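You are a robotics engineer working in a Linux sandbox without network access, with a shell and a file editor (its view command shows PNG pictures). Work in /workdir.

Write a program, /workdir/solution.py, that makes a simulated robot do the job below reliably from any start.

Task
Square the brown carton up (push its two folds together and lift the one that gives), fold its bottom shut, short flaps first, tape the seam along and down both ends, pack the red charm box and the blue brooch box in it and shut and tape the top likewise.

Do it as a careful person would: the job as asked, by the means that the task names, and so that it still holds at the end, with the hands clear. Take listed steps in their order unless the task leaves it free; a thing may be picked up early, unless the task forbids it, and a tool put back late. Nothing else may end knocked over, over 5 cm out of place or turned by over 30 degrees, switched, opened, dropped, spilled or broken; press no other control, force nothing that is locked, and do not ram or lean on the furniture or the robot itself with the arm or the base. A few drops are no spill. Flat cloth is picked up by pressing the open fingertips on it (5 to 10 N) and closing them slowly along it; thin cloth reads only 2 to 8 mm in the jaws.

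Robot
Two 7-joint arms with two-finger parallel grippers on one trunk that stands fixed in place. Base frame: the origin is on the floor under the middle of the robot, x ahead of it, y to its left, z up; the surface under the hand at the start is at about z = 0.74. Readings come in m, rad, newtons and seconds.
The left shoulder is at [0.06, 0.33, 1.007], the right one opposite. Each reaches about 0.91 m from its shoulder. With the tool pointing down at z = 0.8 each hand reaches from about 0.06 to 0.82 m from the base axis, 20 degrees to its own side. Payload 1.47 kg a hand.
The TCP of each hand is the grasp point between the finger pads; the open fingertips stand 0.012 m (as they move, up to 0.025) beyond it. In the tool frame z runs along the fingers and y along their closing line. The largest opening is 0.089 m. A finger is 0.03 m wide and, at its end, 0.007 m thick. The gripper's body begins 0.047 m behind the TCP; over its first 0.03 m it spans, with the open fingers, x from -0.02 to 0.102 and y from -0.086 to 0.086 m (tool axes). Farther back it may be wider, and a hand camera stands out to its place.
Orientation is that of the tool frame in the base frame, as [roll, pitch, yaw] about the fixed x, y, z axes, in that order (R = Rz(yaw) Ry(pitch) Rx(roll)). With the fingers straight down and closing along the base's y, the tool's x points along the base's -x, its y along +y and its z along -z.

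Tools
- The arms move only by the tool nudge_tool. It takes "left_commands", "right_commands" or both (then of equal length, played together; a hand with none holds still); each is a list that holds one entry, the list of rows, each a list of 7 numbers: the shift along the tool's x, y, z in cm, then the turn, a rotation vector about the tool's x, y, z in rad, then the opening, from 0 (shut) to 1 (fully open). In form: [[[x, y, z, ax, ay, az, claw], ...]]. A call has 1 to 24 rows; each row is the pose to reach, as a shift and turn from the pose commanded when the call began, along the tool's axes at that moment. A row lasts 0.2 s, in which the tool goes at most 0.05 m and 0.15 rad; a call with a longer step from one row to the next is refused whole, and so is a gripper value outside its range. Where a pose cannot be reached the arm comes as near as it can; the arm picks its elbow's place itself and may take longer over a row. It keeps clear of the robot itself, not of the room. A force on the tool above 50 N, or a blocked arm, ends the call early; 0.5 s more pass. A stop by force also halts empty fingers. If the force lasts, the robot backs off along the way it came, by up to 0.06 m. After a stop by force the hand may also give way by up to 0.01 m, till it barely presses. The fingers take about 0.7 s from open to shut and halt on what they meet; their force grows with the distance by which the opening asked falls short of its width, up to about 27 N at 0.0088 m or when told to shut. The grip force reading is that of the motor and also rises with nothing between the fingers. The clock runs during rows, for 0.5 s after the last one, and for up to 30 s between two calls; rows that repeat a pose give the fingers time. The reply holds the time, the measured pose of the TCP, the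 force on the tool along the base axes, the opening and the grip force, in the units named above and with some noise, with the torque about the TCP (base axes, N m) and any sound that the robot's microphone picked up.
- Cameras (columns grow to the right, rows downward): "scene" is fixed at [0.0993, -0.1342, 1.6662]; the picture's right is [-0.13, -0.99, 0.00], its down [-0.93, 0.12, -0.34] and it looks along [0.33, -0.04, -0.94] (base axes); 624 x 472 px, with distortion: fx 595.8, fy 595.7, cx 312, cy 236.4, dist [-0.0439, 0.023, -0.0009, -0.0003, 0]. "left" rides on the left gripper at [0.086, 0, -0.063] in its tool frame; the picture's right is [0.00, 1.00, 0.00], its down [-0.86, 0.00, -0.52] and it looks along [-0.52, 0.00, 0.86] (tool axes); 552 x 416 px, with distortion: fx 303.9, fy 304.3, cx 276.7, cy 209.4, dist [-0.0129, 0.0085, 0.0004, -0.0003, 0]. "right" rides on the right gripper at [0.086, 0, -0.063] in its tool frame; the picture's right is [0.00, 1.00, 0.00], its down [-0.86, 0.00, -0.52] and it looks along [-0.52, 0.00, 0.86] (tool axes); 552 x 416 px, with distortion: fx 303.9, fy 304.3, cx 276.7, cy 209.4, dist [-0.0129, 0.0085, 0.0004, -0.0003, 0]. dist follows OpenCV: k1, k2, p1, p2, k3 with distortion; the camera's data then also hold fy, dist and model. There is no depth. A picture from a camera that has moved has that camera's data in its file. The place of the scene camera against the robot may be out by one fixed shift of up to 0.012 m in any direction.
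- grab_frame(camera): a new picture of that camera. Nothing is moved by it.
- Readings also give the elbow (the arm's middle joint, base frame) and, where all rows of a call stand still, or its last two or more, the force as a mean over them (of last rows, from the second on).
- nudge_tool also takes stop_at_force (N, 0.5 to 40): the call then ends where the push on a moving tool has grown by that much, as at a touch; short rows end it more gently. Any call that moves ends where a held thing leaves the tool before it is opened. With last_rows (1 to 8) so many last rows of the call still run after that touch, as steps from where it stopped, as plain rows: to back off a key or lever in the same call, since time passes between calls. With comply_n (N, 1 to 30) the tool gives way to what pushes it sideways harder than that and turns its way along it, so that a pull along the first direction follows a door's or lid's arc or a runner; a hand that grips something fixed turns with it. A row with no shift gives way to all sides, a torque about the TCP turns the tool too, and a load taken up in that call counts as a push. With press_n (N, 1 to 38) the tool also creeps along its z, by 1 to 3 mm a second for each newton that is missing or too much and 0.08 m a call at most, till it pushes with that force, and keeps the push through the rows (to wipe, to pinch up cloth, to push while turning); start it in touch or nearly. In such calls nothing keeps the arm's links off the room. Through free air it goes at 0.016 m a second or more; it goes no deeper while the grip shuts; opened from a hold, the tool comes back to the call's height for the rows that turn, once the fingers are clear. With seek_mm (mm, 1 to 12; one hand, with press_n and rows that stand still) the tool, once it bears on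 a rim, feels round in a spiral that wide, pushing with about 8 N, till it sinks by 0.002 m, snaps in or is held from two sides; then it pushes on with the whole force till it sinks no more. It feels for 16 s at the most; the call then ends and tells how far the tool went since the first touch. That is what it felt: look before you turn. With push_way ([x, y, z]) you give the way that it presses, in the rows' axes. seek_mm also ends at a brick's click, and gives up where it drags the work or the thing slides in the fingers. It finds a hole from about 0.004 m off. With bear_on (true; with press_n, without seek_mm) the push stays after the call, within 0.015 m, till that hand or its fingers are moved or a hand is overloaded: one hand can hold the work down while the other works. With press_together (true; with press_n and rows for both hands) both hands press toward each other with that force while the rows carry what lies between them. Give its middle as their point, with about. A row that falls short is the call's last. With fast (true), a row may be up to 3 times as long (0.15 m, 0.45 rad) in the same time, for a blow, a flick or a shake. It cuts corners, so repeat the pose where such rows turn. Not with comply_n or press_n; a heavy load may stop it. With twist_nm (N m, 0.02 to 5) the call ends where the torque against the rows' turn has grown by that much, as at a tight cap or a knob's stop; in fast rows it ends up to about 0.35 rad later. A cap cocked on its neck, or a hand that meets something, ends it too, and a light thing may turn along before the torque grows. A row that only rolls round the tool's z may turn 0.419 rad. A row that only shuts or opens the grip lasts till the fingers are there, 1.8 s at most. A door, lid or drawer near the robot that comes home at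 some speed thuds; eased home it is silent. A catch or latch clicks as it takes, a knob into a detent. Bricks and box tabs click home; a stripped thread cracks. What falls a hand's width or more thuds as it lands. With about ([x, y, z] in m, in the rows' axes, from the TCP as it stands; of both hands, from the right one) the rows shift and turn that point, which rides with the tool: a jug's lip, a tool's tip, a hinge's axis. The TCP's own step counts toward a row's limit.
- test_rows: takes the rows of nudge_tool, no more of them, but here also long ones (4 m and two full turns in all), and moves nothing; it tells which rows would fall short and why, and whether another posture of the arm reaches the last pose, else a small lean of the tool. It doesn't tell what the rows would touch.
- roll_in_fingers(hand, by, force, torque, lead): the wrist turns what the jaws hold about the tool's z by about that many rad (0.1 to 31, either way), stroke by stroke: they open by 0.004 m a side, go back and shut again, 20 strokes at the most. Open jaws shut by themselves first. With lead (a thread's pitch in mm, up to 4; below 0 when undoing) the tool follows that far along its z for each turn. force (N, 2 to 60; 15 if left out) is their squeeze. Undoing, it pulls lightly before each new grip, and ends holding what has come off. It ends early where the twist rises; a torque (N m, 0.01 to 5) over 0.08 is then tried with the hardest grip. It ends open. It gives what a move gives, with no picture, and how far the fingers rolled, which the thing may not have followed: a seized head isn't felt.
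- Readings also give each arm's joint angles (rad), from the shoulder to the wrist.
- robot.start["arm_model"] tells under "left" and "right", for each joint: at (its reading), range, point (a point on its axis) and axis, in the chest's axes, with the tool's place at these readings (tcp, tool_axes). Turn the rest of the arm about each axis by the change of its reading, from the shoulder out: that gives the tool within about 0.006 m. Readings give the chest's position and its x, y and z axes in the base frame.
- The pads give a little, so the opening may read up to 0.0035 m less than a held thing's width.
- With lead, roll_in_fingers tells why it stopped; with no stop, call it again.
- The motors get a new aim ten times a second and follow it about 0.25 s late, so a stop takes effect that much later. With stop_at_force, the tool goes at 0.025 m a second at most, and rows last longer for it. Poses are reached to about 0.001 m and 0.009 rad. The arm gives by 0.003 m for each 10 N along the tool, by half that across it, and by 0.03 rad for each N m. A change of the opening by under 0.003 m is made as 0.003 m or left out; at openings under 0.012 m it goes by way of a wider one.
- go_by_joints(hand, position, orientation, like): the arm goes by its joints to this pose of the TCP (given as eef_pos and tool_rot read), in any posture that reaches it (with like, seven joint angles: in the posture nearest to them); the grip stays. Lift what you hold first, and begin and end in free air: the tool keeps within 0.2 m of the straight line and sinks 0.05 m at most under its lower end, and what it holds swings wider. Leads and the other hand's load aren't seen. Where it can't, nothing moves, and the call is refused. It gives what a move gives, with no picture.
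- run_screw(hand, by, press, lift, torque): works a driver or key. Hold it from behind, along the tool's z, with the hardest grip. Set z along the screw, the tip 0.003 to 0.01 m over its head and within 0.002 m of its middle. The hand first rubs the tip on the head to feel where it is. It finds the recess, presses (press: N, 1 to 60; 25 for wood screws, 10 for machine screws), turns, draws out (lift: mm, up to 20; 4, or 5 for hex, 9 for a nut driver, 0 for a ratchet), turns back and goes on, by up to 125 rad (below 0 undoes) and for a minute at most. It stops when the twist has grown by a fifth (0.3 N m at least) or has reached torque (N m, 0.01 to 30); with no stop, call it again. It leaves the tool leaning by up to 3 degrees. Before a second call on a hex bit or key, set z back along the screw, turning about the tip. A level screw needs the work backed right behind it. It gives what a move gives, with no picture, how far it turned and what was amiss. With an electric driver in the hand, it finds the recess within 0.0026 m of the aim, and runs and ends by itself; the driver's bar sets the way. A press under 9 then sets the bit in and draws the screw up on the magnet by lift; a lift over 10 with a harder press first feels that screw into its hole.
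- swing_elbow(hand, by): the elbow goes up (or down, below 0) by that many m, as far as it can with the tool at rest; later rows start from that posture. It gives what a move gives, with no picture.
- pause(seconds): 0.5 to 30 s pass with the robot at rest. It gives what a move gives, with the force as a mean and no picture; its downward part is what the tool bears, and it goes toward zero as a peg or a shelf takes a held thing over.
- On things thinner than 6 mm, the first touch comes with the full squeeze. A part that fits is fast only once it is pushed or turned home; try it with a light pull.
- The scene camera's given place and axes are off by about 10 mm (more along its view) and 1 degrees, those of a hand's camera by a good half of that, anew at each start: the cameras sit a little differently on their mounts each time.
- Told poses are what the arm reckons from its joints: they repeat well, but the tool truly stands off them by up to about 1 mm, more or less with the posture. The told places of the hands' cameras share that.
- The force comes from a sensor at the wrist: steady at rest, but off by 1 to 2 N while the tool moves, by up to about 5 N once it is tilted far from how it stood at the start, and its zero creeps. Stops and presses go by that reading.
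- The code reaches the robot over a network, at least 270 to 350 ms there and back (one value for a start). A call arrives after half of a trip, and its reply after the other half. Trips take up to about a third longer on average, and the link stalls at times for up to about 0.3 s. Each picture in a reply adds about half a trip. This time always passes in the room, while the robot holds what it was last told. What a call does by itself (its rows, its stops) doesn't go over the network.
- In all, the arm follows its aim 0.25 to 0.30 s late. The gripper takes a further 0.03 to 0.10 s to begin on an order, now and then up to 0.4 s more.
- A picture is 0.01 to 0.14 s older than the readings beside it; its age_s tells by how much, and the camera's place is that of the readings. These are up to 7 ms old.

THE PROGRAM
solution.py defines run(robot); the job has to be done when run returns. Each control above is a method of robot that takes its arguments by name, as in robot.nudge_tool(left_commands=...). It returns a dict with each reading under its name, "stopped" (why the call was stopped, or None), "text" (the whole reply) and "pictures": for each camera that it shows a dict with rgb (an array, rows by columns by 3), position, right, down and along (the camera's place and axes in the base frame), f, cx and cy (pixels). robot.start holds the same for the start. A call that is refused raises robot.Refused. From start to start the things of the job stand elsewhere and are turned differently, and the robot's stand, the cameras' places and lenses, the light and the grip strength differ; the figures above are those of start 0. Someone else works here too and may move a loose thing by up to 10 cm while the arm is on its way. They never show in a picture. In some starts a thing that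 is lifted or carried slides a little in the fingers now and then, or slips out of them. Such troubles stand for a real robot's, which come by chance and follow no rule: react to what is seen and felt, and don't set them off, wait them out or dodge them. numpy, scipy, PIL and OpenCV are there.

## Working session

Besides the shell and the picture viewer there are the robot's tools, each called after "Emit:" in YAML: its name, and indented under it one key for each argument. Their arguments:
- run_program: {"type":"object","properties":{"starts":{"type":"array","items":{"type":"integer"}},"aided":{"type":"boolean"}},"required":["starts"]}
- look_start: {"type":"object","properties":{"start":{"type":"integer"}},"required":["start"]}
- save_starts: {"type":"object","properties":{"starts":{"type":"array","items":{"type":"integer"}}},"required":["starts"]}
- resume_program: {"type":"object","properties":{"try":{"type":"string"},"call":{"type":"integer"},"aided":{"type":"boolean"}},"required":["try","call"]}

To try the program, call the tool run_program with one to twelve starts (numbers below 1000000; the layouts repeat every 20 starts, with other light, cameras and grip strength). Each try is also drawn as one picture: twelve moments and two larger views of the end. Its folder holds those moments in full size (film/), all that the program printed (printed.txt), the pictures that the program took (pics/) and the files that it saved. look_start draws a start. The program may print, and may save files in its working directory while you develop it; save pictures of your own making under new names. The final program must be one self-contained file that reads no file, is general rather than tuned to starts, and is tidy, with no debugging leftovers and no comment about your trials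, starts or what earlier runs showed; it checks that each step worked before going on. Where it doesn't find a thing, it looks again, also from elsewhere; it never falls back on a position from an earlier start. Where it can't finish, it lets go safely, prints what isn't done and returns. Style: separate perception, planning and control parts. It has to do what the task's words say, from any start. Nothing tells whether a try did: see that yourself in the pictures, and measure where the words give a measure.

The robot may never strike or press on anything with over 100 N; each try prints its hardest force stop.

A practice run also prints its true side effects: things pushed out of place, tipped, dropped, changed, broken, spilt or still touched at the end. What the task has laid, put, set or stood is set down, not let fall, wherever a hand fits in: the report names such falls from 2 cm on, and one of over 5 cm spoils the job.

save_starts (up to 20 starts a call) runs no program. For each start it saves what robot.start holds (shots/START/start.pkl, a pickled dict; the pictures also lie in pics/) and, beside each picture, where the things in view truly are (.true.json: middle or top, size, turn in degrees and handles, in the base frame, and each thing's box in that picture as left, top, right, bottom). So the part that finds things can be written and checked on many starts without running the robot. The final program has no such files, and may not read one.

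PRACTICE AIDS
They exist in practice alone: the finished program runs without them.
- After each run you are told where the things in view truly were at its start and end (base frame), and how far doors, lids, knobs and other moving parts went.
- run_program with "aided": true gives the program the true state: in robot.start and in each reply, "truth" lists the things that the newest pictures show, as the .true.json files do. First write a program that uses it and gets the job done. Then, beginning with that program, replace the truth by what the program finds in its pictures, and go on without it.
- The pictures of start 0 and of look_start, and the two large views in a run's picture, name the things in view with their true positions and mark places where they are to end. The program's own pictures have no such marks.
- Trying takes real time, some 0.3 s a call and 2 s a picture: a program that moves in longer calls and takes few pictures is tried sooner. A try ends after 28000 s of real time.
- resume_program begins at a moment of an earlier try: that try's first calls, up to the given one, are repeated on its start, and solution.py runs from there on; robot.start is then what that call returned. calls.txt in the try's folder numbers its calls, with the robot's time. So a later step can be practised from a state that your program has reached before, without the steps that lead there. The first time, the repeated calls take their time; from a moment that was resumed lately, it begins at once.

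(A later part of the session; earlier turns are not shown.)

```bash
cd /workdir; cat src/80_job.py src/90_run.py
```

```text
# ======================================================================================
# The job
# ======================================================================================

ATTEMPTS = 5


def gun_is_safe(tool_axes):
    """The palm props the gun only while the side that lay uppermost does not turn down."""
    return (tool_axes @ GUN_GRASP.R[2])[..., 2] > -0.3


class Held(NamedTuple):
    """A thing as it lay, the pose on it at which the tool took it, and the opening that frees it."""
    thing: Thing
    grasp: Pose
    open_grip: float


class Bench:
    """Keeps track of where things are, and brings the hands to them."""

    def __init__(self, robot):
        self.hands = Hands(robot)
        self.planner = Planner(self.hands.arms)
        self.eyes, self.mover, self.worker = Eyes(self.hands), Mover(self.hands, self.planner), Worker(self.hands)
        self.world, self.rounds = None, 0
        self.views, self.rivals, self.held, self.lost, self.homes = [], [], {}, {}, {}

    @property
    def carton(self):
        return self.world.things["carton"]

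    @property
    def tactics(self):
        return Tactics(self.planner, self.world)

    def adopt(self, world):
        self.world, self.mover.blocks, self.mover.middle = world, world.blocks, world.middle

    def expect(self, carton, *rivals):
        """Note the state that the carton should be in, and others that it may be in instead."""
        self.world.things["carton"], self.rivals = carton, list(rivals)

    def in_hand(self, side):
        thing, grasp, _ = self.held[side]
        return replace(thing, pose=self.hands.pose(side).carry(grasp.inverse()))

    def look(self, *cameras):
        hiding = [block for side in self.held for block in self.in_hand(side).blocks()]
        return [view.without(hiding) for view in self.eyes.look(*cameras)]

    def tour(self):
        """Bring the free hands' cameras to one viewpoint after another, a little elsewhere each time round."""
        shift = 0.05 * heading(110 * self.rounds) * bool(self.rounds)
        self.rounds += 1
        self.mover.stand_by()
        for side in [side for side in SIDES if side not in self.held]:
            out = self.hands.arms[side].mirror
            y = out * 0.25 - 0.1
            for eye, target, rolls in (((0.33, y, 1.2), (0.62, -0.12, TABLE), (150, 180, 210)),
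                                       ((0.38, y - out * 0.22, 1.22), (0.62, out * 0.1 - 0.1, TABLE), (90, -90)),
                                       ((0.36, y - out * 0.05, 1.19), (0.7, -0.12, 0.8), (0,)),
                                       ((0.42, y, 1.28), (0.48, y - out * 0.06, TABLE), (0,))):
                if self.mover.point_camera(side, eye + shift, vec(*target), rolls):
                    yield side
            self.mover.stand_by(side)
        yield from ("scene", *SIDES)

    def survey(self):
        """Look at the table from many places, which also tells how the cameras sit."""
        self.views = [self.hands.picture(camera) for camera in self.tour()]
        self.eyes.calibrate(self.views)
        self.adopt(first_world(self.views))

    def update(self, sought=()):
        """Take over what the latest views show; returns the names of the things that they do."""
        seen = set()
        for name, thing in {**self.world.things, **self.lost}.items():
            guesses = [thing, *self.rivals] if name == "carton" else [thing]
            sighting = follow_up(self.views, self.world, guesses, name in sought or name in self.lost)
            if believed(sighting):
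                self.world.things[name] = sighting.thing
                self.lost.pop(name, None)
                seen.add(name)
        return seen

    def review(self, *wanted):
        """Stand back and see where everything is; look from other places for the carton and what else is wanted."""
        self.mover.stand_by()
        self.views = self.look()
        missing = {"carton", *wanted} - self.update()
        if missing:
            self.views = [view for camera in self.tour() for view in self.look(camera)]
            missing -= self.update(missing)
        if missing:
            raise Setback(f"the {missing.pop()} was not found")
        self.rivals = []

    def locate(self, name):
        if name in self.lost:
            self.review(name)
        return self.world.things[name]

    def approach(self, name, planning):
        """Bring the hands over a thing that is still where it was seen; returns the plan and its paths."""
        plan, confirmed = None, False
        for _ in range(ATTEMPTS):
            thing = self.locate(name)
            plan = plan if confirmed else planning(thing)
            if not plan:
                raise Cramped(f"the hands have no room at the {name}")
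            self.mover.begin(plan, thing)
            views = unhidden(self.look("scene", *plan.tracks), self.world, thing)
            sighting = refine(views, thing)
            clear = believed(sighting) or confirmed and sighting.support > 0.6 * ENOUGH_SUPPORT[name]
            if clear and sighting.thing.distance(thing) < (0.02 if confirmed else 0.01):
                thing = self.world.things[name] = refine(views + unhidden(self.views, self.world, thing), thing).thing
                paths = plan.paths(thing)
                self.worker.play(paths, "hover")
                return plan, paths
            self.review(name)
            confirmed = self.world.things[name].distance(thing) < 0.005
        raise Setback(f"the {name} does not keep still")

    def close_in(self, name, planning):
        """Go on till the hands all but touch the thing, and take a last look."""
        plan, paths = self.approach(name, planning)
        self.worker.approach(paths, "near")
        if has_moved(self.look("scene", *paths), self.world, self.world.things[name]):
            self.worker.approach(paths, "hover")
            raise Setback(f"the {name} has moved")
        return plan, paths

    def work_on_carton(self, planning, action, outcomes=None):
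        """Do something to the carton and see what has become of it; outcomes gives its likely states."""
        plan, paths = self.close_in("carton", planning)
        self.expect(*(outcomes(self.carton) if outcomes else [plan.goal]), self.carton)
        action(paths)
        self.review()

    def pick_up(self, name, planning, grasp, width, load):
        paths = self.close_in(name, planning)[1]
        (side, path), = paths.items()
        self.worker.grasp(paths, width)
        self.hands.load[side], self.held[side] = load, Held(self.world.things.pop(name), grasp, path["near"][0].grip)
        self.homes.setdefault(name, self.held[side].thing)
        self.worker.play(paths, "lift", step=0.012)

    def present_grasp(self, side):
        """The tool's pose on the thing that it holds, which may have slid in the fingers."""
        if not self.hands.holds(side):
            raise Setback("the hand lost what it held")
        grasp = self.held[side].grasp
        sighting = refine_held(self.eyes.look(side), self.in_hand(side), grasp.p)
        if sighting.support < 0.3:
            return grasp
        return sighting.thing.pose.inverse().carry(self.hands.pose(side)).gripping(grasp.grip)

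    def sound_grasp(self, side, leeway):
        """The present grasp; what has slid too far is put down, to be taken anew."""
        grasp, held, palm = self.present_grasp(side), self.held[side], vec(0, 0, -0.1)
        if norm(grasp.points(palm) - held.grasp.points(palm)) > leeway:
            self.mover.stand_by(other(side))
            self.put_down(side, held.thing)
            raise Setback(f"the {held.thing.name} had slid in the fingers")
        return grasp

    def put_down(self, side, there):
        _, grasp, open_grip = self.held[side]
        plan = self.tactics.put_back(there, side, grasp, open_grip)
        if not plan:
            raise Setback(f"the place for the {there.name} is out of reach")
        self.mover.begin(plan, there)
        self.worker.set_down({side: putting_back(there, self.present_grasp(side), open_grip)})
        self.let_go(side)
        self.world.things[there.name] = there
        self.review(there.name)

    def let_go(self, side):
        self.hands.load[side], self.mover.allowed[side] = NO_LOAD, None
        return self.held.pop(side).thing

    def recover(self):
        """After a setback, get clear and see how things stand."""
        for side in [side for side in self.held if not self.hands.holds(side)]:
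            thing = self.let_go(side)
            self.lost[thing.name] = thing
        if self.world:
            self.worker.withdraw(self.carton)
            self.review()


class Job(Bench):
    """Each step looks, plans, acts and checks; after a Setback it can be run again."""

    def __init__(self, robot):
        super().__init__(robot)
        self.berth_way, self.packed, self.rips = None, {}, Counter()

    def square(self):
        for limit in (EASY, HARD, HARD):
            if self.carton.skew < 10 and worst([self.tactics.square(self.carton)]) > limit:
                self.work_on_carton(self.tactics.drag_to_square, self.worker.drag)
        if self.carton.skew < SQUARE_ENOUGH:
            self.work_on_carton(self.tactics.square, self.worker.square,
                                lambda carton: [carton.opened(skew) for skew in (84, 70, 50, 30)])
        if self.carton.skew < SQUARE_ENOUGH:
            raise Setback("the carton is not square")

    def turn_up(self, end):
        def need(carton):
            return [self.tactics.fold_short(carton) if end == BOTTOM else self.tactics.carry(carton, carton, 0.02)]

        for _ in range(6):
            if self.carton.upper_end == end:
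                return
            self.work_on_carton(lambda carton: self.tactics.tip_toward(carton, end, need), self.worker.tip)
        raise Setback("the carton did not turn over")

    def make_room(self, need):
        """Carry the carton to where what comes next is easy, unless it is so already."""
        lift = 0.005 if self.packed else 0.02
        action = self.worker.tip if self.carton.long_flaps.max() > LONG_FOLDED else self.worker.carry
        for limit in (EASY, HARD):
            if worst(need(self.carton)) > limit:
                self.work_on_carton(lambda carton: self.tactics.carry_for(carton, need, lift), action)

    def fold_short(self, end):
        self.turn_up(end)
        for deepest in SHORT_FOLD + vec(0, 10):
            if self.carton.short_flaps.min() < SHORT_FOLDED:
                if not self.tactics.fold_short(self.carton):
                    self.make_room(lambda carton: [self.tactics.fold_short(carton)])
                self.work_on_carton(partial(self.tactics.fold_short, deepest=deepest), self.worker.fold_short,
                                    lambda carton: [carton.folded(angle) for angle in (SHORT_REST, SHORT_REST / 2)])
        if self.carton.short_flaps.min() < SHORT_FOLDED:
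            raise Setback("the short flaps did not stay down")

    def fold_long(self, end):
        self.fold_short(end)
        if self.carton.long_flaps.max() < LONG_FOLDED:
            self.make_room(self.tactics.for_taping)
        if self.carton.long_flaps.min() < LONG_FOLDED:
            self.work_on_carton(self.tactics.fold_long, self.worker.fold_long, lambda carton: [
                carton.folded(90, angles) for angles in (LONG_REST, (LONG_REST, 0), (0, LONG_REST))])
        if self.carton.long_flaps.min() < LONG_FOLDED:
            raise Setback("the long flaps did not fold")

    def right_gun(self):
        plan, paths = self.close_in(Gun.name, lambda gun: self.tactics.right_gun(gun, self.homes.get(Gun.name, gun)))
        self.lost[Gun.name] = self.world.things[Gun.name] = plan.goal
        self.worker.carry(paths)

    def take_gun(self):
        if self.held:
            return
        for _ in range(3):
            if not self.tactics.take_gun(self.locate(Gun.name)):
                self.right_gun()
        self.pick_up(Gun.name, self.tactics.take_gun, GUN_GRASP, HANDLE_HIGH[1] - HANDLE_LOW[1], gun_load(GUN_GRASP))
        self.mover.allowed["right"] = gun_is_safe

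    def tape(self, end):
        if self.carton.upper_end != end or not self.tactics.tape(self.carton):
            self.put_gun_back()
            self.fold_long(end)
            self.make_room(self.tactics.for_taping)
        self.take_gun()
        plans = self.tactics.tape(self.carton)
        if not plans:
            raise Setback("the seam is out of the gun's reach")
        rolling, shut, steady = plans
        self.mover.begin(rolling, self.carton)
        self.mover.begin(shut, self.carton)
        views = self.look("scene", "left")
        sighting = refine(views, self.carton)
        if sighting.support < 0.4 or sighting.thing.distance(self.carton) > 0.015:
            raise Setback("the carton has moved")
        self.expect(refine(views + self.views, self.carton).thing)
        grasp, (direction,) = self.sound_grasp("right", 0.025), rolling.tracks["right"].choice
        taper = Taper(self.worker, taping(self.carton, grasp, direction), direction, self.rips)
        self.expect(self.carton.folded(90, 90), self.carton.folded(90, LONG_REST))
        with self.worker.holding(shut.paths(self.carton)):
            taper.start()
        self.mover.stand_by("left")
        taper.cross()
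        self.mover.begin(steady, self.carton)
        with self.worker.holding(steady.paths(self.carton)):
            taper.finish()
        self.review()
        if self.carton.long_flaps.min() < SHUT or self.tape_is_missing():
            raise Setback("the tape does not cover the seam and both ends")
        self.expect(self.carton.sealed())
        self.rips.clear()

    def tape_is_missing(self):
        """An end that the pictures leave in doubt is looked at from close by; out of reach, the sound has to tell."""
        carton = self.carton
        for end in BOTH_WAYS:
            wall = level_frame(carton, carton.lid_height - 0.03, end).carry(Pose(X * HALF_LENGTH, np.eye(3)))
            eyes = [wall.points(vec(x, y, z)) for x, z in ((0.17, 0.22), (0.11, 0.2), (0.12, 0.27)) for y in (0, 0.1, -0.1)]
            if not all(tape_shown(self.views, carton, end)):
                if any(self.mover.point_camera("left", eye, wall.p) for eye in eyes):
                    self.views += self.look("left")
        self.mover.stand_by()
        shown = {end: tape_shown(self.views, carton, end) for end in (0, *BOTH_WAYS)}
        return (any(False in stretches for stretches in shown.values())
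                or any(None in shown[end] and self.rips[end] < len(shown[end]) for end in BOTH_WAYS))

    def put_gun_back(self):
        home = self.homes.get(Gun.name)
        if home and (self.held or not self.locate(Gun.name).lies_like(home)):
            self.take_gun()
            self.put_down("right", home)
            if not self.locate(Gun.name).lies_like(home):
                raise Setback("the tape gun is not in its place")
        self.homes.pop(Gun.name, None)

    def take_box(self, box):
        if not self.held:
            self.pick_up(box.name, self.tactics.take_box, box_grasp(box), 2 * box.half[1], box_load(box, box_grasp(box)))
        return next(iter(self.held))

    def clear_table(self):
        """Put the box that is most in the way further off."""
        for box in sorted(self.world.boxes, key=lambda box: box.blocks()[0].distance(self.world.middle)):
            take = self.tactics.take_box(box)
            there = take and self.tactics.out_of_the_way(box, *take.tracks)
            if there:
                return self.put_down(self.take_box(box), there)

    def prepare_packing(self):
        self.make_room(self.tactics.for_packing)
        plans = self.tactics.for_packing(self.carton)
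        if worst(plans) == np.inf:
            raise Cramped("the carton cannot be packed where it stands")
        self.berth_way, = (track.choice for track in plans[0].tracks.values())

    def is_inside(self, box):
        """Look into the carton for a box, from right above it if it does not show at once."""
        if shows_inside(self.views, self.carton, box):
            return True
        for side in SIDES:
            if self.mover.point_camera(side, at_height(self.carton.pose.p, TABLE + 0.4), self.carton.pose.p):
                return shows_inside(self.look(side), self.carton, box)
        return False

    def pack(self, colour):
        box = Box.lying(colour)
        if box.name not in self.lost or not self.is_inside(box):
            side = self.take_box(box)
            self.approach("carton", lambda carton: self.tactics.pack(carton, box, box_grasp(box), side, [self.berth_way]))
            grasp = self.sound_grasp(side, 0.011)
            self.worker.set_down({side: packing(self.carton, box, grasp, *self.berth_way)})
            lay = self.let_go(side)
            self.review()
            if not self.is_inside(box):
                self.lost[box.name] = lay
                raise Setback(f"the {box.name} is not in the carton")
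        self.packed[box.name] = self.lost.pop(box.name, box)
        self.mover.stand_by()

    def steps(self):
        def closing(name, end):
            return [(f"fold the {name}'s short flaps", partial(self.fold_short, end)),
                    (f"fold the {name}'s long flaps", partial(self.fold_long, end)), ("take the tape gun", self.take_gun),
                    (f"tape the {name}", partial(self.tape, end)), ("put the tape gun back", self.put_gun_back)]

        return [("find the things", self.survey), ("square the carton up", self.square),
                ("turn its bottom up", partial(self.turn_up, BOTTOM)), *closing("bottom", BOTTOM),
                ("turn its top up", partial(self.turn_up, TOP)), ("set it ready for packing", self.prepare_packing),
                ("pack the red box", partial(self.pack, "red")), ("pack the blue box", partial(self.pack, "blue")),
                *closing("top", TOP)]

    def attempt(self, name, step):
        """Try a step till it works; tells whether it did."""
        trouble = None
        for _ in range(ATTEMPTS):
            try:
                if trouble:
                    self.recover()
                if isinstance(trouble, Cramped) and not self.held:
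                    self.clear_table()
                step()
                return True
            except (Setback, self.hands.robot.Refused) as setback:
                trouble = setback
                print(f"Could not {name} yet: {setback}")
        return False

    def give_up(self):
        """Put down what is held and get clear."""
        with suppress(Setback, self.hands.robot.Refused):
            self.recover()
        for side, held in list(self.held.items()):
            with suppress(Setback, self.hands.robot.Refused):
                self.put_down(side, held.thing)

    def do(self):
        steps = self.steps()
        while steps and self.attempt(*steps[0]):
            del steps[0]
        if steps:
            self.give_up()
            print("Not done:", "; ".join(name for name, _ in steps))


def run(robot):
    Job(robot).do()
```

```bash
cd /workdir; cat src/60_tactics.py src/50_motion_planning.py
```

```text
# ======================================================================================
# Planning: who does what, and where the carton is to stand for it
# ======================================================================================

SHORT_FOLD = 135
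SHORT_REST, LONG_REST = 70, 48
SQUARE_ENOUGH, SHORT_FOLDED, LONG_FOLDED, SHUT = 70, 55, 27, 80
EASY, HARD = 0.9, 2.5
STATIONS = 600
BOTH_WAYS, EITHER = (1, -1), ((1,), (-1,))
PINCHES = tuple(itertools.product((45, 55), (-20, 0, 20)))


class Plan(NamedTuple):
    """skill gives the skill for the thing as it is seen last; tracks tells each hand's part in it."""
    skill: Callable
    tracks: dict
    goal: Thing = None

    @property
    def cost(self):
        return max(track.cost for track in self.tracks.values())

    def paths(self, thing):
        skill = self.skill(thing)
        return {side: skill(*track.choice) for side, track in self.tracks.items()}


def worst(plans):
    return max(plan.cost for plan in plans) if plans and None not in plans else np.inf


def cheapest(plans):
    return min(filter(None, plans), key=lambda plan: plan.cost, default=None)


def gun_load(grasp):
    return np.c_[grasp.inverse().points(Gun.SPHERES[:, :3]), Gun.SPHERES[:, 3]]


def box_load(box, grasp):
    centres = np.linspace(-1, 1, 4)[:, None] * X * (box.half[0] - box.half[1] / 2)
    return np.c_[grasp.inverse().points(centres), np.full(4, norm(box.half[1:]))]


class Tactics:
    """Each method returns None where there is no way."""

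    def __init__(self, planner, world):
        self.planner, self.world = planner, world

    def two_handed(self, carton, skill, variants, goal=None):
        work = carton.blocks() + (goal.blocks() if goal else [])
        tracks = self.planner.pair(skill(carton), list(variants), self.world.blocks("carton"), work)
        return tracks and Plan(skill, tracks, goal)

    def one_handed(self, thing, skill, choices, goal=None, sides=SIDES, **options):
        found = [Plan(skill, {side: track}, goal) for side in sides for track in self.planner.tracks(
            side, skill(thing), list(choices), self.world.blocks(thing.name), thing.blocks(), **options)[:1]]
        return cheapest(found)

    def passes(self, course, margin=0.008):
        """Whether a thing keeps clear of everything on a course, or at least comes no nearer."""
        room = self.world.room(np.array([thing.skin() for thing in course]), course[0].name)
        return room.min() > min(margin, room[0] - 0.002)

    def slides(self, start, goal):
        level = glide(start, goal, 0).inverse()
        return [replace(start, pose=glide(start, goal, t).carry(level.carry(start.pose))) for t in np.linspace(0, 1, 7)]

    def drag(self, carton, goal):
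        if not self.passes(self.slides(carton, goal)):
            return None
        spots = ((0.15, 0.0), (0.14, 0.095), (0.14, -0.095))
        plans = [self.two_handed(carton, lambda seen: partial(dragging, seen, goal),
                                 itertools.product([spot], (0, 20), (0, 90, -90)), goal) for spot in spots]
        return cheapest(plans)

    def square(self, carton):
        if self.world.room(carton.opened(OVERFOLD).skin(), "carton") < 0.008:
            return None
        return self.two_handed(carton, lambda seen: partial(squaring, seen), EITHER)

    def tip(self, carton, axis, sense, goal):
        swing = wrap(bearing(goal.pose.R[:, axis]) - bearing(carton.pose.R[:, axis]))
        course = partial(quarter_turn, axis=axis, sense=sense, spot=goal.pose.p, swing=swing)
        if abs(swing) > 80 or not self.passes(course(carton)):
            return None
        return self.two_handed(carton, lambda seen: partial(tipping, course(seen), axis, sense), PINCHES, goal)

    def carry(self, carton, goal, lift):
        """By a long flap while they stand, else between both hands."""
        if carton.long_flaps.max() > LONG_FOLDED:
            return cheapest(self.tip(carton, axis, 0, goal) for axis in (0, 1))
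        if not self.passes(self.slides(carton, goal)):
            return None
        return self.one_handed(carton, lambda seen: partial(carrying, seen, goal, lift),
                               list(itertools.product(BOTH_WAYS, BOTH_WAYS)), goal)

    def fold_short(self, carton, deepest=SHORT_FOLD):
        return self.two_handed(carton, lambda seen: partial(short_folding, seen, deepest), [()])

    def fold_long(self, carton):
        lead = np.diff(carton.long_flaps)[0] * carton.upper_end
        return cheapest(self.two_handed(carton, lambda seen, first=first: partial(long_folding, seen, first), [()])
                        for first in BOTH_WAYS if first * lead > -20)

    def tape(self, carton, grasp=GUN_GRASP):
        """The gun's plan, and those of the hand that holds the carton ahead of the gun and behind it."""
        blocks, work = self.world.blocks("carton", "tape gun"), carton.blocks()
        helps = ((shutting, ("hover", "near", "climb", "onto", "start"), [(camera, *way) for camera in BOTH_WAYS for way in ((0, 0), (-15, 0), (15, 25), (-15, -25))]),
                 (steadying, ("corner", "down", "cut", "leave"), list(itertools.product(BOTH_WAYS, (20, 45), (0, 70, 135)))))

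        @cache
        def holds(index, direction):
            skill, _, variants = helps[index]
            return self.planner.tracks("left", partial(skill, carton), [(direction, *v) for v in variants], blocks, work)

        best = None
        for gun in self.planner.tracks("right", partial(taping, carton, grasp), EITHER, blocks, work,
                                       gun_load(grasp), seeds=24)[:14]:
            if best and gun.cost > worst(best) - 0.15:
                break
            plans = [Plan(lambda seen: partial(taping, seen, grasp), {"right": gun})]
            for index, (skill, stages, _) in enumerate(helps):
                hold = next((t for t in holds(index, *gun.choice)[:40] if gun.gap_during(stages, t) > 0.006), None)
                if hold is None:
                    break
                plans.append(Plan(partial(partial, skill), {"left": hold}))
            if len(plans) == 3 and worst(plans) < worst(best):
                best = plans
        return best

    def take_gun(self, gun):
        if gun.upper_side < 1:
            return None
        return self.one_handed(gun, lambda seen: partial(gun_taking, seen), [()], sides=["right"], seeds=60)

    def right_gun(self, gun, home):
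        """Lay a fallen gun near its home so that it can be taken, or else so that it is a step nearer to that."""
        def lay(goal):
            if self.world.table.inset(goal.skin()).min() < -0.02 or not self.passes(righting_course(gun, goal), 0.015):
                return None
            return self.one_handed(gun, lambda seen: partial(righting, righting_course(seen, goal)), EITHER, goal, seeds=16)

        shifts = sorted(itertools.product(np.linspace(-0.2, 0.08, 8), np.linspace(-0.12, 0.12, 7)), key=norm)
        goals = filter(self.take_gun, (home.moved(*shift, by) for shift in shifts for by in (0, 25, -25)))
        if gun.upper_side < 1:
            sides = home.upsets()[:2 + gun.upper_side]
            goals = itertools.chain(goals, (side.moved(*shift, by) for side in sides for shift in shifts[::2]
                                            for by in range(0, 360, 45)))
        return next(filter(None, map(lay, goals)), None)

    def put_back(self, thing, side, grasp, open_grip):
        return self.one_handed(thing, lambda seen: partial(putting_back, seen), [(grasp, open_grip)], sides=[side], seeds=60)

    def take_box(self, box):
        return self.one_handed(box, lambda seen: partial(box_taking, seen), EITHER, seeds=8)

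    def pack(self, carton, box, grasp, side, ways):
        return self.one_handed(carton, lambda seen: partial(packing, seen, box, grasp), ways, sides=[side], seeds=8)

    def out_of_the_way(self, box, side):
        """The box at a place further from the middle of the table, where a hand can put it and take it again."""
        def remoteness(there):
            return there.blocks()[0].distance(self.world.middle)

        def free(there):
            corners = there.blocks()[0].corners()
            rim = (corners[:, None] + corners).reshape(-1, 3) / 2
            return table.inset(corners).min() > 0.015 and self.world.room(rim, box.name) > 0.035

        table = self.world.table
        spots = table.pose.points(level_grid(np.arange(0.06, 0.45, 0.03), np.arange(0.05, table.width, 0.02), 0.0))
        places = [box.placed(spot, bearing(table.pose.R[:, 0]) + by) for spot in spots.reshape(-1, 3) for by in (0, 180)]
        places = sorted((there for there in places if remoteness(there) > remoteness(box) + 0.03), key=remoteness)
        return next((there for there in filter(free, reversed(places))
                     if worst([self.put_back(there, side, box_grasp(box), 1.0), self.take_box(there)]) < EASY), None)

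    def given(self, thing):
        return Tactics(self.planner, self.world.having(thing))

    def for_taping(self, carton):
        """All that shutting and taping the carton takes where it stands."""
        plans = self.tape(carton.folded(90, LONG_REST))
        return plans and [*plans, self.fold_long(carton), self.given(carton).take_gun(self.world.things["tape gun"])]

    def for_packing(self, carton):
        """All that packing the carton and folding its short flaps takes where it stands; the boxes' plans come first."""
        boxes, fold = self.world.boxes, self.fold_short(carton)
        takes = [fold and self.given(carton).take_box(box) for box in boxes]
        if None in takes:
            return None
        ways = [[self.pack(carton, box, box_grasp(box), *take.tracks, [way]) for box, take in zip(boxes, takes)]
                for way in itertools.product(BOTH_WAYS, BOTH_WAYS)]
        return [*min(ways, key=worst), *takes, fold]

    def stations(self, carton, yaws, overhang=-0.008, margin=0.02):
        """The carton at some of the places and turns where it stands on the table, clear of everything."""
        table, level = self.world.table, level_frame(carton, 0.0)
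        skin = level.inverse().points(carton.skin()[::2])
        spots = table.pose.points(level_grid(np.arange(0.08, 0.3, 0.015), np.arange(0.2, table.width - 0.2, 0.015), 0.0))
        spots, found = spots.reshape(-1, 1, 3), []
        for yaw in yaws:
            points = spots + skin @ turn(UP, yaw).T
            feet = points[:, skin[:, 2] < TABLE + 0.012]
            good = (self.world.room(points, "carton") > margin) & (table.inset(feet).min(1) > -overhang)
            found += [(spot[0], yaw) for spot in spots[good]]
        return [carton.placed(*found[index]) for index in self.planner.random.permutation(len(found))[:STATIONS]]

    def best_move(self, carton, stations, need, move, enough=8):
        """The plan that brings the carton to a station where what it needs next is easiest done.

        need gives the plans for that at a station. Stations are tried in turn, then round the best one.
        """
        rated = {}

        def rate(index):
            cost = worst(need(stations[index]))
            plan = cost < np.inf and move(stations[index])
            effort = max(plan.cost, 0.6) + carton.distance(stations[index]) if plan else np.inf
            rated[index] = cost + 0.5 * effort, plan

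        def ranked():
            return sorted((index for index in rated if rated[index][1]), key=lambda index: rated[index][0])

        def with_errors(index):
            errors = ((0.006, 0.005, 2.5), (-0.006, 0.005, -2.5), (0.0, -0.007, 0.0))
            return rated[index][0] + np.mean([min(3.0, worst(need(stations[index].moved(*e)))) for e in errors])

        for index in range(len(stations)):
            rate(index)
            if len(ranked()) >= enough:
                break
        if not ranked():
            return None
        best = stations[ranked()[0]]
        for index in sorted(set(range(len(stations))) - set(rated), key=lambda i: best.distance(stations[i]))[:2 * enough]:
            rate(index)
        return rated[min(ranked()[:4], key=with_errors)][1]

    def drag_to_square(self, carton):
        """A slide to where the flat carton can be squared up, or else to where such a slide can begin."""
        def onward(there):
            return [next(filter(None, (self.drag(there, goal) for goal in sorted(goals, key=there.distance)[:8])), None)]

        yaws = [yaw for yaw in np.r_[-130:-49:5, 50:131:5] if abs(wrap(yaw - carton.yaw)) < 125]
        goals, slide = self.stations(carton, yaws, 0.06, 0.012), partial(self.drag, carton)
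        plan = self.best_move(carton, goals, lambda there: [self.square(there)], slide, 16)
        goals = [] if plan else list(filter(self.square, goals))
        if goals:
            return self.best_move(carton, self.stations(carton, carton.yaw + np.arange(-60, 61, 10), 0.13), onward, slide)
        return plan

    def carry_for(self, carton, need, lift):
        stations = self.stations(carton, carton.yaw + np.arange(-120, 121, 8))
        return self.best_move(carton, stations, need, lambda there: self.carry(carton, there, lift))

    def tips(self, carton, end):
        """The quarter turns that bring an end nearer to being up: axis, sense and the carton after it."""
        turns = [(axis, sense, carton.tipped(carton.pose.R[:, axis], 90 * sense).settled())
                 for axis in (0, 1) for sense in BOTH_WAYS if abs(carton.pose.R[2, axis]) < 0.5]
        return [turned for turned in turns if turned[2].upper_end * end > carton.upper_end * end]

    def tip_toward(self, carton, end, need):
        """A quarter turn toward having an end up, or else a swing on the table that makes one possible."""
        def onward(there):
            if there.upper_end == end:
                return need(there)
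            return [cheapest(self.tip(there, *turned) for turned in self.tips(there, end))]

        def swings(axis):
            return np.arange(-30, 31, 10) - wrap(bearing(carton.pose.R[:, axis]) + 90, 180)

        def search(axis, sense, tipped):
            if abs(swings(axis).mean()) > 62 or not self.planner.pair(
                    partial(tipping, [carton] * 2, axis, sense), list(PINCHES), self.world.blocks("carton")):
                return None
            return self.best_move(carton, self.stations(tipped, tipped.yaw + swings(axis)), onward,
                                  partial(self.tip, carton, axis, sense), 5)

        return (cheapest(search(*turned) for turned in self.tips(carton, end))
                or cheapest(search(axis, 0, carton) for axis in {turned[0] for turned in self.tips(carton, end)}))


# ======================================================================================
# Planning: postures and routes
# ======================================================================================

FINGER_SPHERES = 6
NO_LOAD = np.zeros((0, 4))
ROUTE_MARGIN = 0.025


class Track(NamedTuple):
    """The postures that an arm takes along a path, with its hull and the path's stage at each."""
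    choice: tuple
    stages: list
    q: np.ndarray
    centres: np.ndarray
    radii: np.ndarray
    cost: float

    def gap(self, other):
        """The least distance from another arm that moves in step."""
        return sphere_gap(self.centres, self.radii, other.centres, other.radii).min()

    def gap_during(self, stages, other):
        """The least distance, in some stages, from another arm anywhere on its track."""
        return sphere_gap(self.centres[np.isin(self.stages, stages), None], self.radii, other.centres, other.radii).min()


def sphere_gap(centres, radii, other_centres, other_radii):
    squares = (centres ** 2).sum(-1)[..., :, None] + (other_centres ** 2).sum(-1)[..., None, :]
    apart = np.sqrt(np.maximum(squares - 2 * centres @ other_centres.swapaxes(-1, -2), 0))
    return (apart - radii[:, None] - other_radii).min((-1, -2))


def block_gaps(centres, radii, blocks):
    gaps = np.ones(centres.shape[:-1])
    for block in blocks:
        gaps = np.minimum(gaps, block.distance(centres) - radii)
    return gaps


def self_gap(centres, radii):
    return sphere_gap(centres[..., Arm.WRIST:, :], radii[Arm.WRIST:], centres[..., :Arm.TRUNK, :], radii[:Arm.TRUNK])


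class Planner:
    """Finds postures for tool paths, and routes between postures, clear of what stands around."""

    def __init__(self, arms):
        self.arms = arms
        self.random = np.random.default_rng(1)

    def tracks(self, side, skill, choices, blocks, work=(), load=NO_LOAD, near=None, start=None, seeds=5):
        """The workable ways for one arm to do a skill with any of some choices, cheapest first.

        Fingers and load may touch the table. The hand may touch the work, the arm's links may not.
        """
        arm, paths = self.arms[side], [skill(*choice) for choice in choices]
        blocks = [*blocks, self.arms[other(side)].pedestal]
        stages = [stage for stage, poses in paths[0].items() for _ in poses]
        paths = [sum(path.values(), []) for path in paths]
        p = np.array([[pose.p for pose in path] for path in paths])
        R = np.array([[pose.R for pose in path] for path in paths])
        hand = np.array([np.r_[hand_spheres(pose.grip), load] for pose in paths[0]])
        body = len(hand[0]) - len(load) - FINGER_SPHERES
        tool = p[:, :, None] + hand[..., :3] @ R.swapaxes(-1, -2)
        gaps = block_gaps(tool, hand[0, :, 3], blocks)
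        gaps[..., :body] = np.minimum(gaps[..., :body], tool[..., :body, 2] - hand[0, :body, 3] - TABLE) - 0.003
        room = gaps.min((1, 2))
        stretch = norm(p - 0.22 * R[..., 2] - arm.shoulder)
        index = np.flatnonzero((room > 0) & (stretch.max(1) < 0.76) & (stretch.min(1) > 0.16))
        if not len(index):
            return []
        if start is None:
            q, index = arm.seeds(p[index, 0], R[index, 0], seeds).reshape(-1, 7), np.repeat(index, seeds)
        else:
            q = np.tile(start, (len(index), 1))
        postures = np.zeros((len(index), 0, 7))
        for t in range(p.shape[1]):
            fresh = t == 0 and start is None
            q, miss = arm.solve(p[index, t], R[index, t], q, 8 if fresh else 4,
                                0.1 * fresh * (np.arange(len(q)) % 2)[:, None])
            good = (miss < 0.001) & (arm.leeway(q) > 0.12)
            q, index, postures = q[good], index[good], np.concatenate([postures, q[:, None]], 1)[good]
            if not len(index):
                return []
        centres, radii = arm.hull(postures, hand)
        links = slice(Arm.TRUNK, len(Arm.LINKS))
        link_room = np.minimum(block_gaps(centres[..., links, :], radii[links], [*blocks, *work]),
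                               centres[..., links, 2] - radii[links] - TABLE).min((1, 2)) - 0.008
        room = np.minimum(room[index], np.minimum(link_room, self_gap(centres, radii).min(1) + 0.01))
        travel = 0.05 + 4 * norm(np.diff(p, axis=1)) + norm(to_rotvec(R[:, 1:] @ R[:, :-1].swapaxes(-1, -2)))
        haste = np.abs(np.diff(postures, axis=1)).max(2) / travel[index]
        cost = (np.abs(postures - arm.REST).max(1) @ vec(0.15, 0.2, 0.2, 0.15, 0.12, 0.08, 0.05)
                + 4 * np.maximum(0, 0.45 - arm.leeway(postures).min(1))
                + 2 * np.maximum(0, 0.9 - postures[..., 3].min(1))
                + 0.5 * np.maximum(0, haste.max(1, initial=0) - 1.5)
                + 30 * np.maximum(0, 0.02 - room))
        if near is not None:
            cost += 0.06 * norm(postures[:, 0] - near)
        return [Track(choices[index[i]], stages, postures[i], centres[i], radii, cost[i])
                for i in np.argsort(cost) if room[i] > 0]

    def pair(self, skill, variants, blocks, work=(), depth=12):
        """The cheapest tracks, by side, for a skill whose two roles the arms share; None if there are none."""
        pairs = []
        for role in (1, -1):
            left = self.tracks("left", skill, [(role, *v) for v in variants], blocks, work)
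            right = left and self.tracks("right", skill, [(-role, *v) for v in variants], blocks, work)
            pairs += itertools.product(left[:depth], right[:depth])
        for a, b in sorted(pairs, key=lambda two: two[0].cost + two[1].cost):
            if a.gap(b) > 0.004:
                return {"left": a, "right": b}
        return None

    def route(self, side, start, goal, hand, blocks, other_hull, allowed=None):
        """Postures that lead from start to goal by straight joint moves; None if there is no way."""
        arm = self.arms[side]

        def room(q):
            centres, radii = arm.hull(q, hand)
            moving, sizes = centres[..., Arm.TRUNK:, :], radii[Arm.TRUNK:]
            gaps = np.minimum(block_gaps(moving, sizes, blocks), moving[..., 2] - sizes - TABLE).min(-1)
            gaps = np.minimum(gaps, sphere_gap(moving, sizes, *other_hull))
            gaps = np.minimum(gaps, self_gap(centres, radii) + ROUTE_MARGIN)
            return gaps if allowed is None else np.where(allowed(arm.forward(q)[1]), gaps, -1.0)

        if sphere_gap(*arm.hull(goal, hand), *other_hull) < 0:
            return None
        ends = [(end, room(end) - 0.004) for end in (start, goal)]

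        def free(a, b, samples):
            q = a[..., None, :] + (b - a)[..., None, :] * np.linspace(0, 1, samples)[:, None]
            needed = np.minimum.reduce([least + 0.025 * norm(q - end) for end, least in ends])
            return (room(q) >= np.minimum(needed, ROUTE_MARGIN)).all(-1)

        def first_free(routes):
            routes.sort(key=lambda r: norm(np.diff([start, *r], axis=0)).sum())
            for r in routes[:12]:
                if all(free(a, b, 48) for a, b in zip([start, *r], r)):
                    return r
            return None

        found = first_free([[goal]])
        for spread in (0.25, 0.5, 0.9):
            if found:
                break
            share = self.random.uniform(size=(2, 160, 1))
            vias = start + (goal - start) * share[0]
            vias[:, :6] += 0.6 * share[1] * (arm.REST - vias)[:, :6]
            vias = arm.within_limits(vias + spread * self.random.normal(size=vias.shape) * (arm.SPREAD + 0.2))
            vias = vias[(room(vias) > ROUTE_MARGIN) & (arm.leeway(vias) > 0.12)]
            out, back = free(start, vias, 14), free(goal, vias, 14)
            found = first_free([[via, goal] for via in vias[out & back]])
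            if not found and out.any() and back.any():
                a, b = map(np.array, zip(*itertools.product(vias[out][:16], vias[back][:16])))
                linked = free(a, b, 14)
                found = first_free([[x, y, goal] for x, y in zip(a[linked], b[linked])])
        return found


def camera_pose(eye, target, roll, grip=1.0):
    """The tool pose for a picture from eye toward target; with no roll the picture's top is ahead."""
    axes = frame(target - eye, vec(0.0, -1.0, 0.0)) @ turn(UP, roll)
    return Pose(eye, axes).carry(CAMERA_MOUNT.inverse()).gripping(grip)
```

```bash
cd /workdir; cat src/10_geometry.py src/75_mover.py; cat dev/ed.py
```

```text
"""Square up a flat carton, close and tape its bottom, pack two boxes in it, close and tape its top.

Parts: geometry and models, perception, planning, control, and the job that ties them together.
Lengths are in metres, forces in newtons, joint angles in radians and all other angles in degrees.
"""
import itertools
import re
from collections import Counter
from contextlib import contextmanager, suppress
from copy import copy
from dataclasses import dataclass, field, replace
from functools import cache, partial
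from typing import Callable, NamedTuple

import cv2
import numpy as np
from scipy.optimize import least_squares
from scipy.spatial import cKDTree
from scipy.spatial.transform import Rotation

# ======================================================================================
# Geometry
# ======================================================================================

X, Y, UP = np.eye(3)
SIDES = ("left", "right")


class Setback(Exception):
    """A step could not be planned or did not work."""


class Cramped(Setback):
    """There is no room for the hands to do a step."""


def vec(*values):
    return np.array(values, float)


def norm(v):
    return np.linalg.norm(v, axis=-1)


def unit(v):
    v = np.asarray(v, float)
    return v / np.maximum(norm(v), 1e-12)[..., None]


def cos(degrees):
    return np.cos(np.radians(degrees))


def sin(degrees):
    return np.sin(np.radians(degrees))


def wrap(degrees, period=360.0):
    return (degrees + period / 2) % period - period / 2


def heading(yaw):
    return vec(cos(yaw), sin(yaw), 0.0)


def bearing(v):
    return float(np.degrees(np.arctan2(v[1], v[0])))


def at_height(point, z):
    return vec(point[0], point[1], z)


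def turn(axis, degrees):
    x, y, z = unit(axis)
    k = np.array([[0, -z, y], [z, 0, -x], [-y, x, 0]])
    return np.eye(3) + sin(degrees) * k + (1 - cos(degrees)) * k @ k


def from_rotvec(w):
    return turn(w, np.degrees(norm(w)))


def to_rotvec(R):
    """Rotation vectors of rotation matrices that turn by less than half a turn."""
    s = 0.5 * np.stack([R[..., 2, 1] - R[..., 1, 2], R[..., 0, 2] - R[..., 2, 0],
                        R[..., 1, 0] - R[..., 0, 1]], -1)
    return unit(s) * np.arctan2(norm(s), (np.trace(R, axis1=-2, axis2=-1) - 1) / 2)[..., None]


def swing_onto(a, b):
    """The least rotation that takes one unit vector to another."""
    return turn(np.cross(a, b), np.degrees(np.arctan2(norm(np.cross(a, b)), a @ b)))


def frame(z, x):
    """Right-handed axes with the given z and an x as near as can be to the given one."""
    z = unit(z)
    x = unit(x - z * (x @ z))
    return np.column_stack([x, np.cross(z, x), z])


def leaning(toward, degrees):
    """The downward direction, swung by an angle toward a level direction."""
    return -UP * cos(degrees) + toward * sin(degrees)


def other(side):
    return SIDES[1 - SIDES.index(side)]


class Pose(NamedTuple):
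    """Place and axes of a tool or thing; grip is a tool's opening from 0 to 1."""
    p: np.ndarray
    R: np.ndarray
    grip: float = 0.0

    def shifted(self, by):
        return Pose(self.p + by, self.R, self.grip)

    def gripping(self, grip):
        return Pose(self.p, self.R, grip)

    def toward(self, goal, t):
        R = self.R @ from_rotvec(to_rotvec(self.R.T @ goal.R) * t)
        return Pose(self.p + (goal.p - self.p) * t, R, self.grip + (goal.grip - self.grip) * t)

    def carry(self, local):
        """A pose given in this frame, in the base frame."""
        return Pose(self.p + self.R @ local.p, self.R @ local.R, local.grip)

    def inverse(self):
        return Pose(-self.R.T @ self.p, self.R.T)

    def points(self, local):
        return self.p + local @ self.R.T


CUBE = np.array(list(itertools.product((-1.0, 1.0), repeat=3)))


class Block(NamedTuple):
    """An oriented box."""
    centre: np.ndarray
    axes: np.ndarray
    half: np.ndarray

    @classmethod
    def between(cls, low, high, pose=Pose(np.zeros(3), np.eye(3))):
        low, high = np.asarray(low, float), np.asarray(high, float)
        return cls(pose.points((low + high) / 2), pose.R, (high - low) / 2)

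    def corners(self):
        return self.centre + (CUBE * self.half) @ self.axes.T

    def distance(self, points):
        d = np.abs((points - self.centre) @ self.axes) - self.half
        return norm(np.maximum(d, 0)) + np.minimum(d.max(-1), 0)


class Mover:
    """Brings the arms through free air to where their work begins."""

    def __init__(self, hands, planner):
        self.hands, self.planner = hands, planner
        self.blocks = lambda: UNSEEN_ROOM
        self.middle = vec(0.5, -0.1, TABLE)
        self.allowed = {side: None for side in SIDES}
        self.standing_by = {}

    def routes(self, goals, order):
        hulls, routes = {side: self.hands.hull(side) for side in SIDES}, {}
        for side in order:
            (q, grip), load = goals[side], self.hands.load[side]
            hand = np.r_[hand_spheres(min(grip, self.hands.pose(side).grip)), load]
            routes[side] = self.planner.route(side, self.hands.joints(side), q, hand, self.blocks(),
                                              hulls[other(side)], self.allowed[side])
            if routes[side] is None:
                return None
            hulls[side] = self.hands.arms[side].hull(q, np.r_[hand_spheres(grip), load])
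        return routes

    def reach(self, goals):
        """Go to postures and openings, given by side; tells whether there was a way."""
        routes = next(filter(None, (self.routes(goals, order) for order in itertools.permutations(goals))), {})
        for side, route in routes.items():
            grip = goals[side][1]
            self.hands.grip(side, min(grip, self.hands.aim[side].grip))
            for q in route:
                stop = self.hands.hop(side, q, LOADED_STRIDE if len(self.hands.load[side]) else STRIDE)
                if stop:
                    raise Setback(f"the {side} arm did not get through: {stop}")
            self.hands.grip(side, grip)
        return bool(routes)

    def point_camera(self, side, eye, target, rolls=range(-180, 180, 30)):
        """Bring a hand's camera to a viewpoint; tells whether there was a way."""
        load, allowed = self.hands.load[side], self.allowed[side]
        grip = self.hands.aim[side].grip if len(load) else 1.0
        rolls = [(roll,) for roll in rolls if not allowed or allowed(camera_pose(eye, target, roll).R)]
        tracks = rolls and self.planner.tracks(side, lambda roll: {"hover": [camera_pose(eye, target, roll, grip)]}, rolls,
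                                               self.blocks(), load=load, near=self.hands.joints(side), seeds=8)
        return any(self.reach({side: (track.q[0], grip)}) for track in tracks[:4])

    def stand_by(self, *sides):
        """Bring arms out of the way, to where their cameras overlook the table."""
        def there(side):
            return side in self.standing_by and norm(self.hands.joints(side) - self.standing_by[side]) < 0.05

        for side in 2 * (sides or SIDES):
            out = self.hands.arms[side].mirror
            eyes = (vec(0.36, self.middle[1] + out * y, z) for y, z in ((0.42, 1.22), (0.46, 1.3), (0.36, 1.36)))
            if not there(side) and any(self.point_camera(side, eye, self.middle + UP * 0.08) for eye in eyes):
                self.standing_by[side] = self.hands.joints(side)
        if not all(map(there, sides or SIDES)):
            raise Setback("an arm found no way out")

    def begin(self, plan, thing):
        """Bring the hands of a plan to their first poses."""
        paths = plan.paths(thing)
        goals = {side: (track.q[0], paths[side]["hover"][0].grip) for side, track in plan.tracks.items()}
        if not self.reach(goals):
            raise Setback("there is no way to where the work begins")


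import glob,os
def P(f):
    return '/workdir/'+f if os.path.exists('/workdir/'+f) else glob.glob('/workdir/src/%s*'%f)[0]
def sub(f,a,b):
    f=P(f); s=open(f).read(); assert s.count(a)==1,(f,a[:60],s.count(a)); open(f,'w').write(s.replace(a,b))
def between(f,a,b,new):
    f=P(f); s=open(f).read(); i=s.index(a); j=s.index(b,i+1) if b else len(s); open(f,'w').write(s[:i]+new+s[j:])
```

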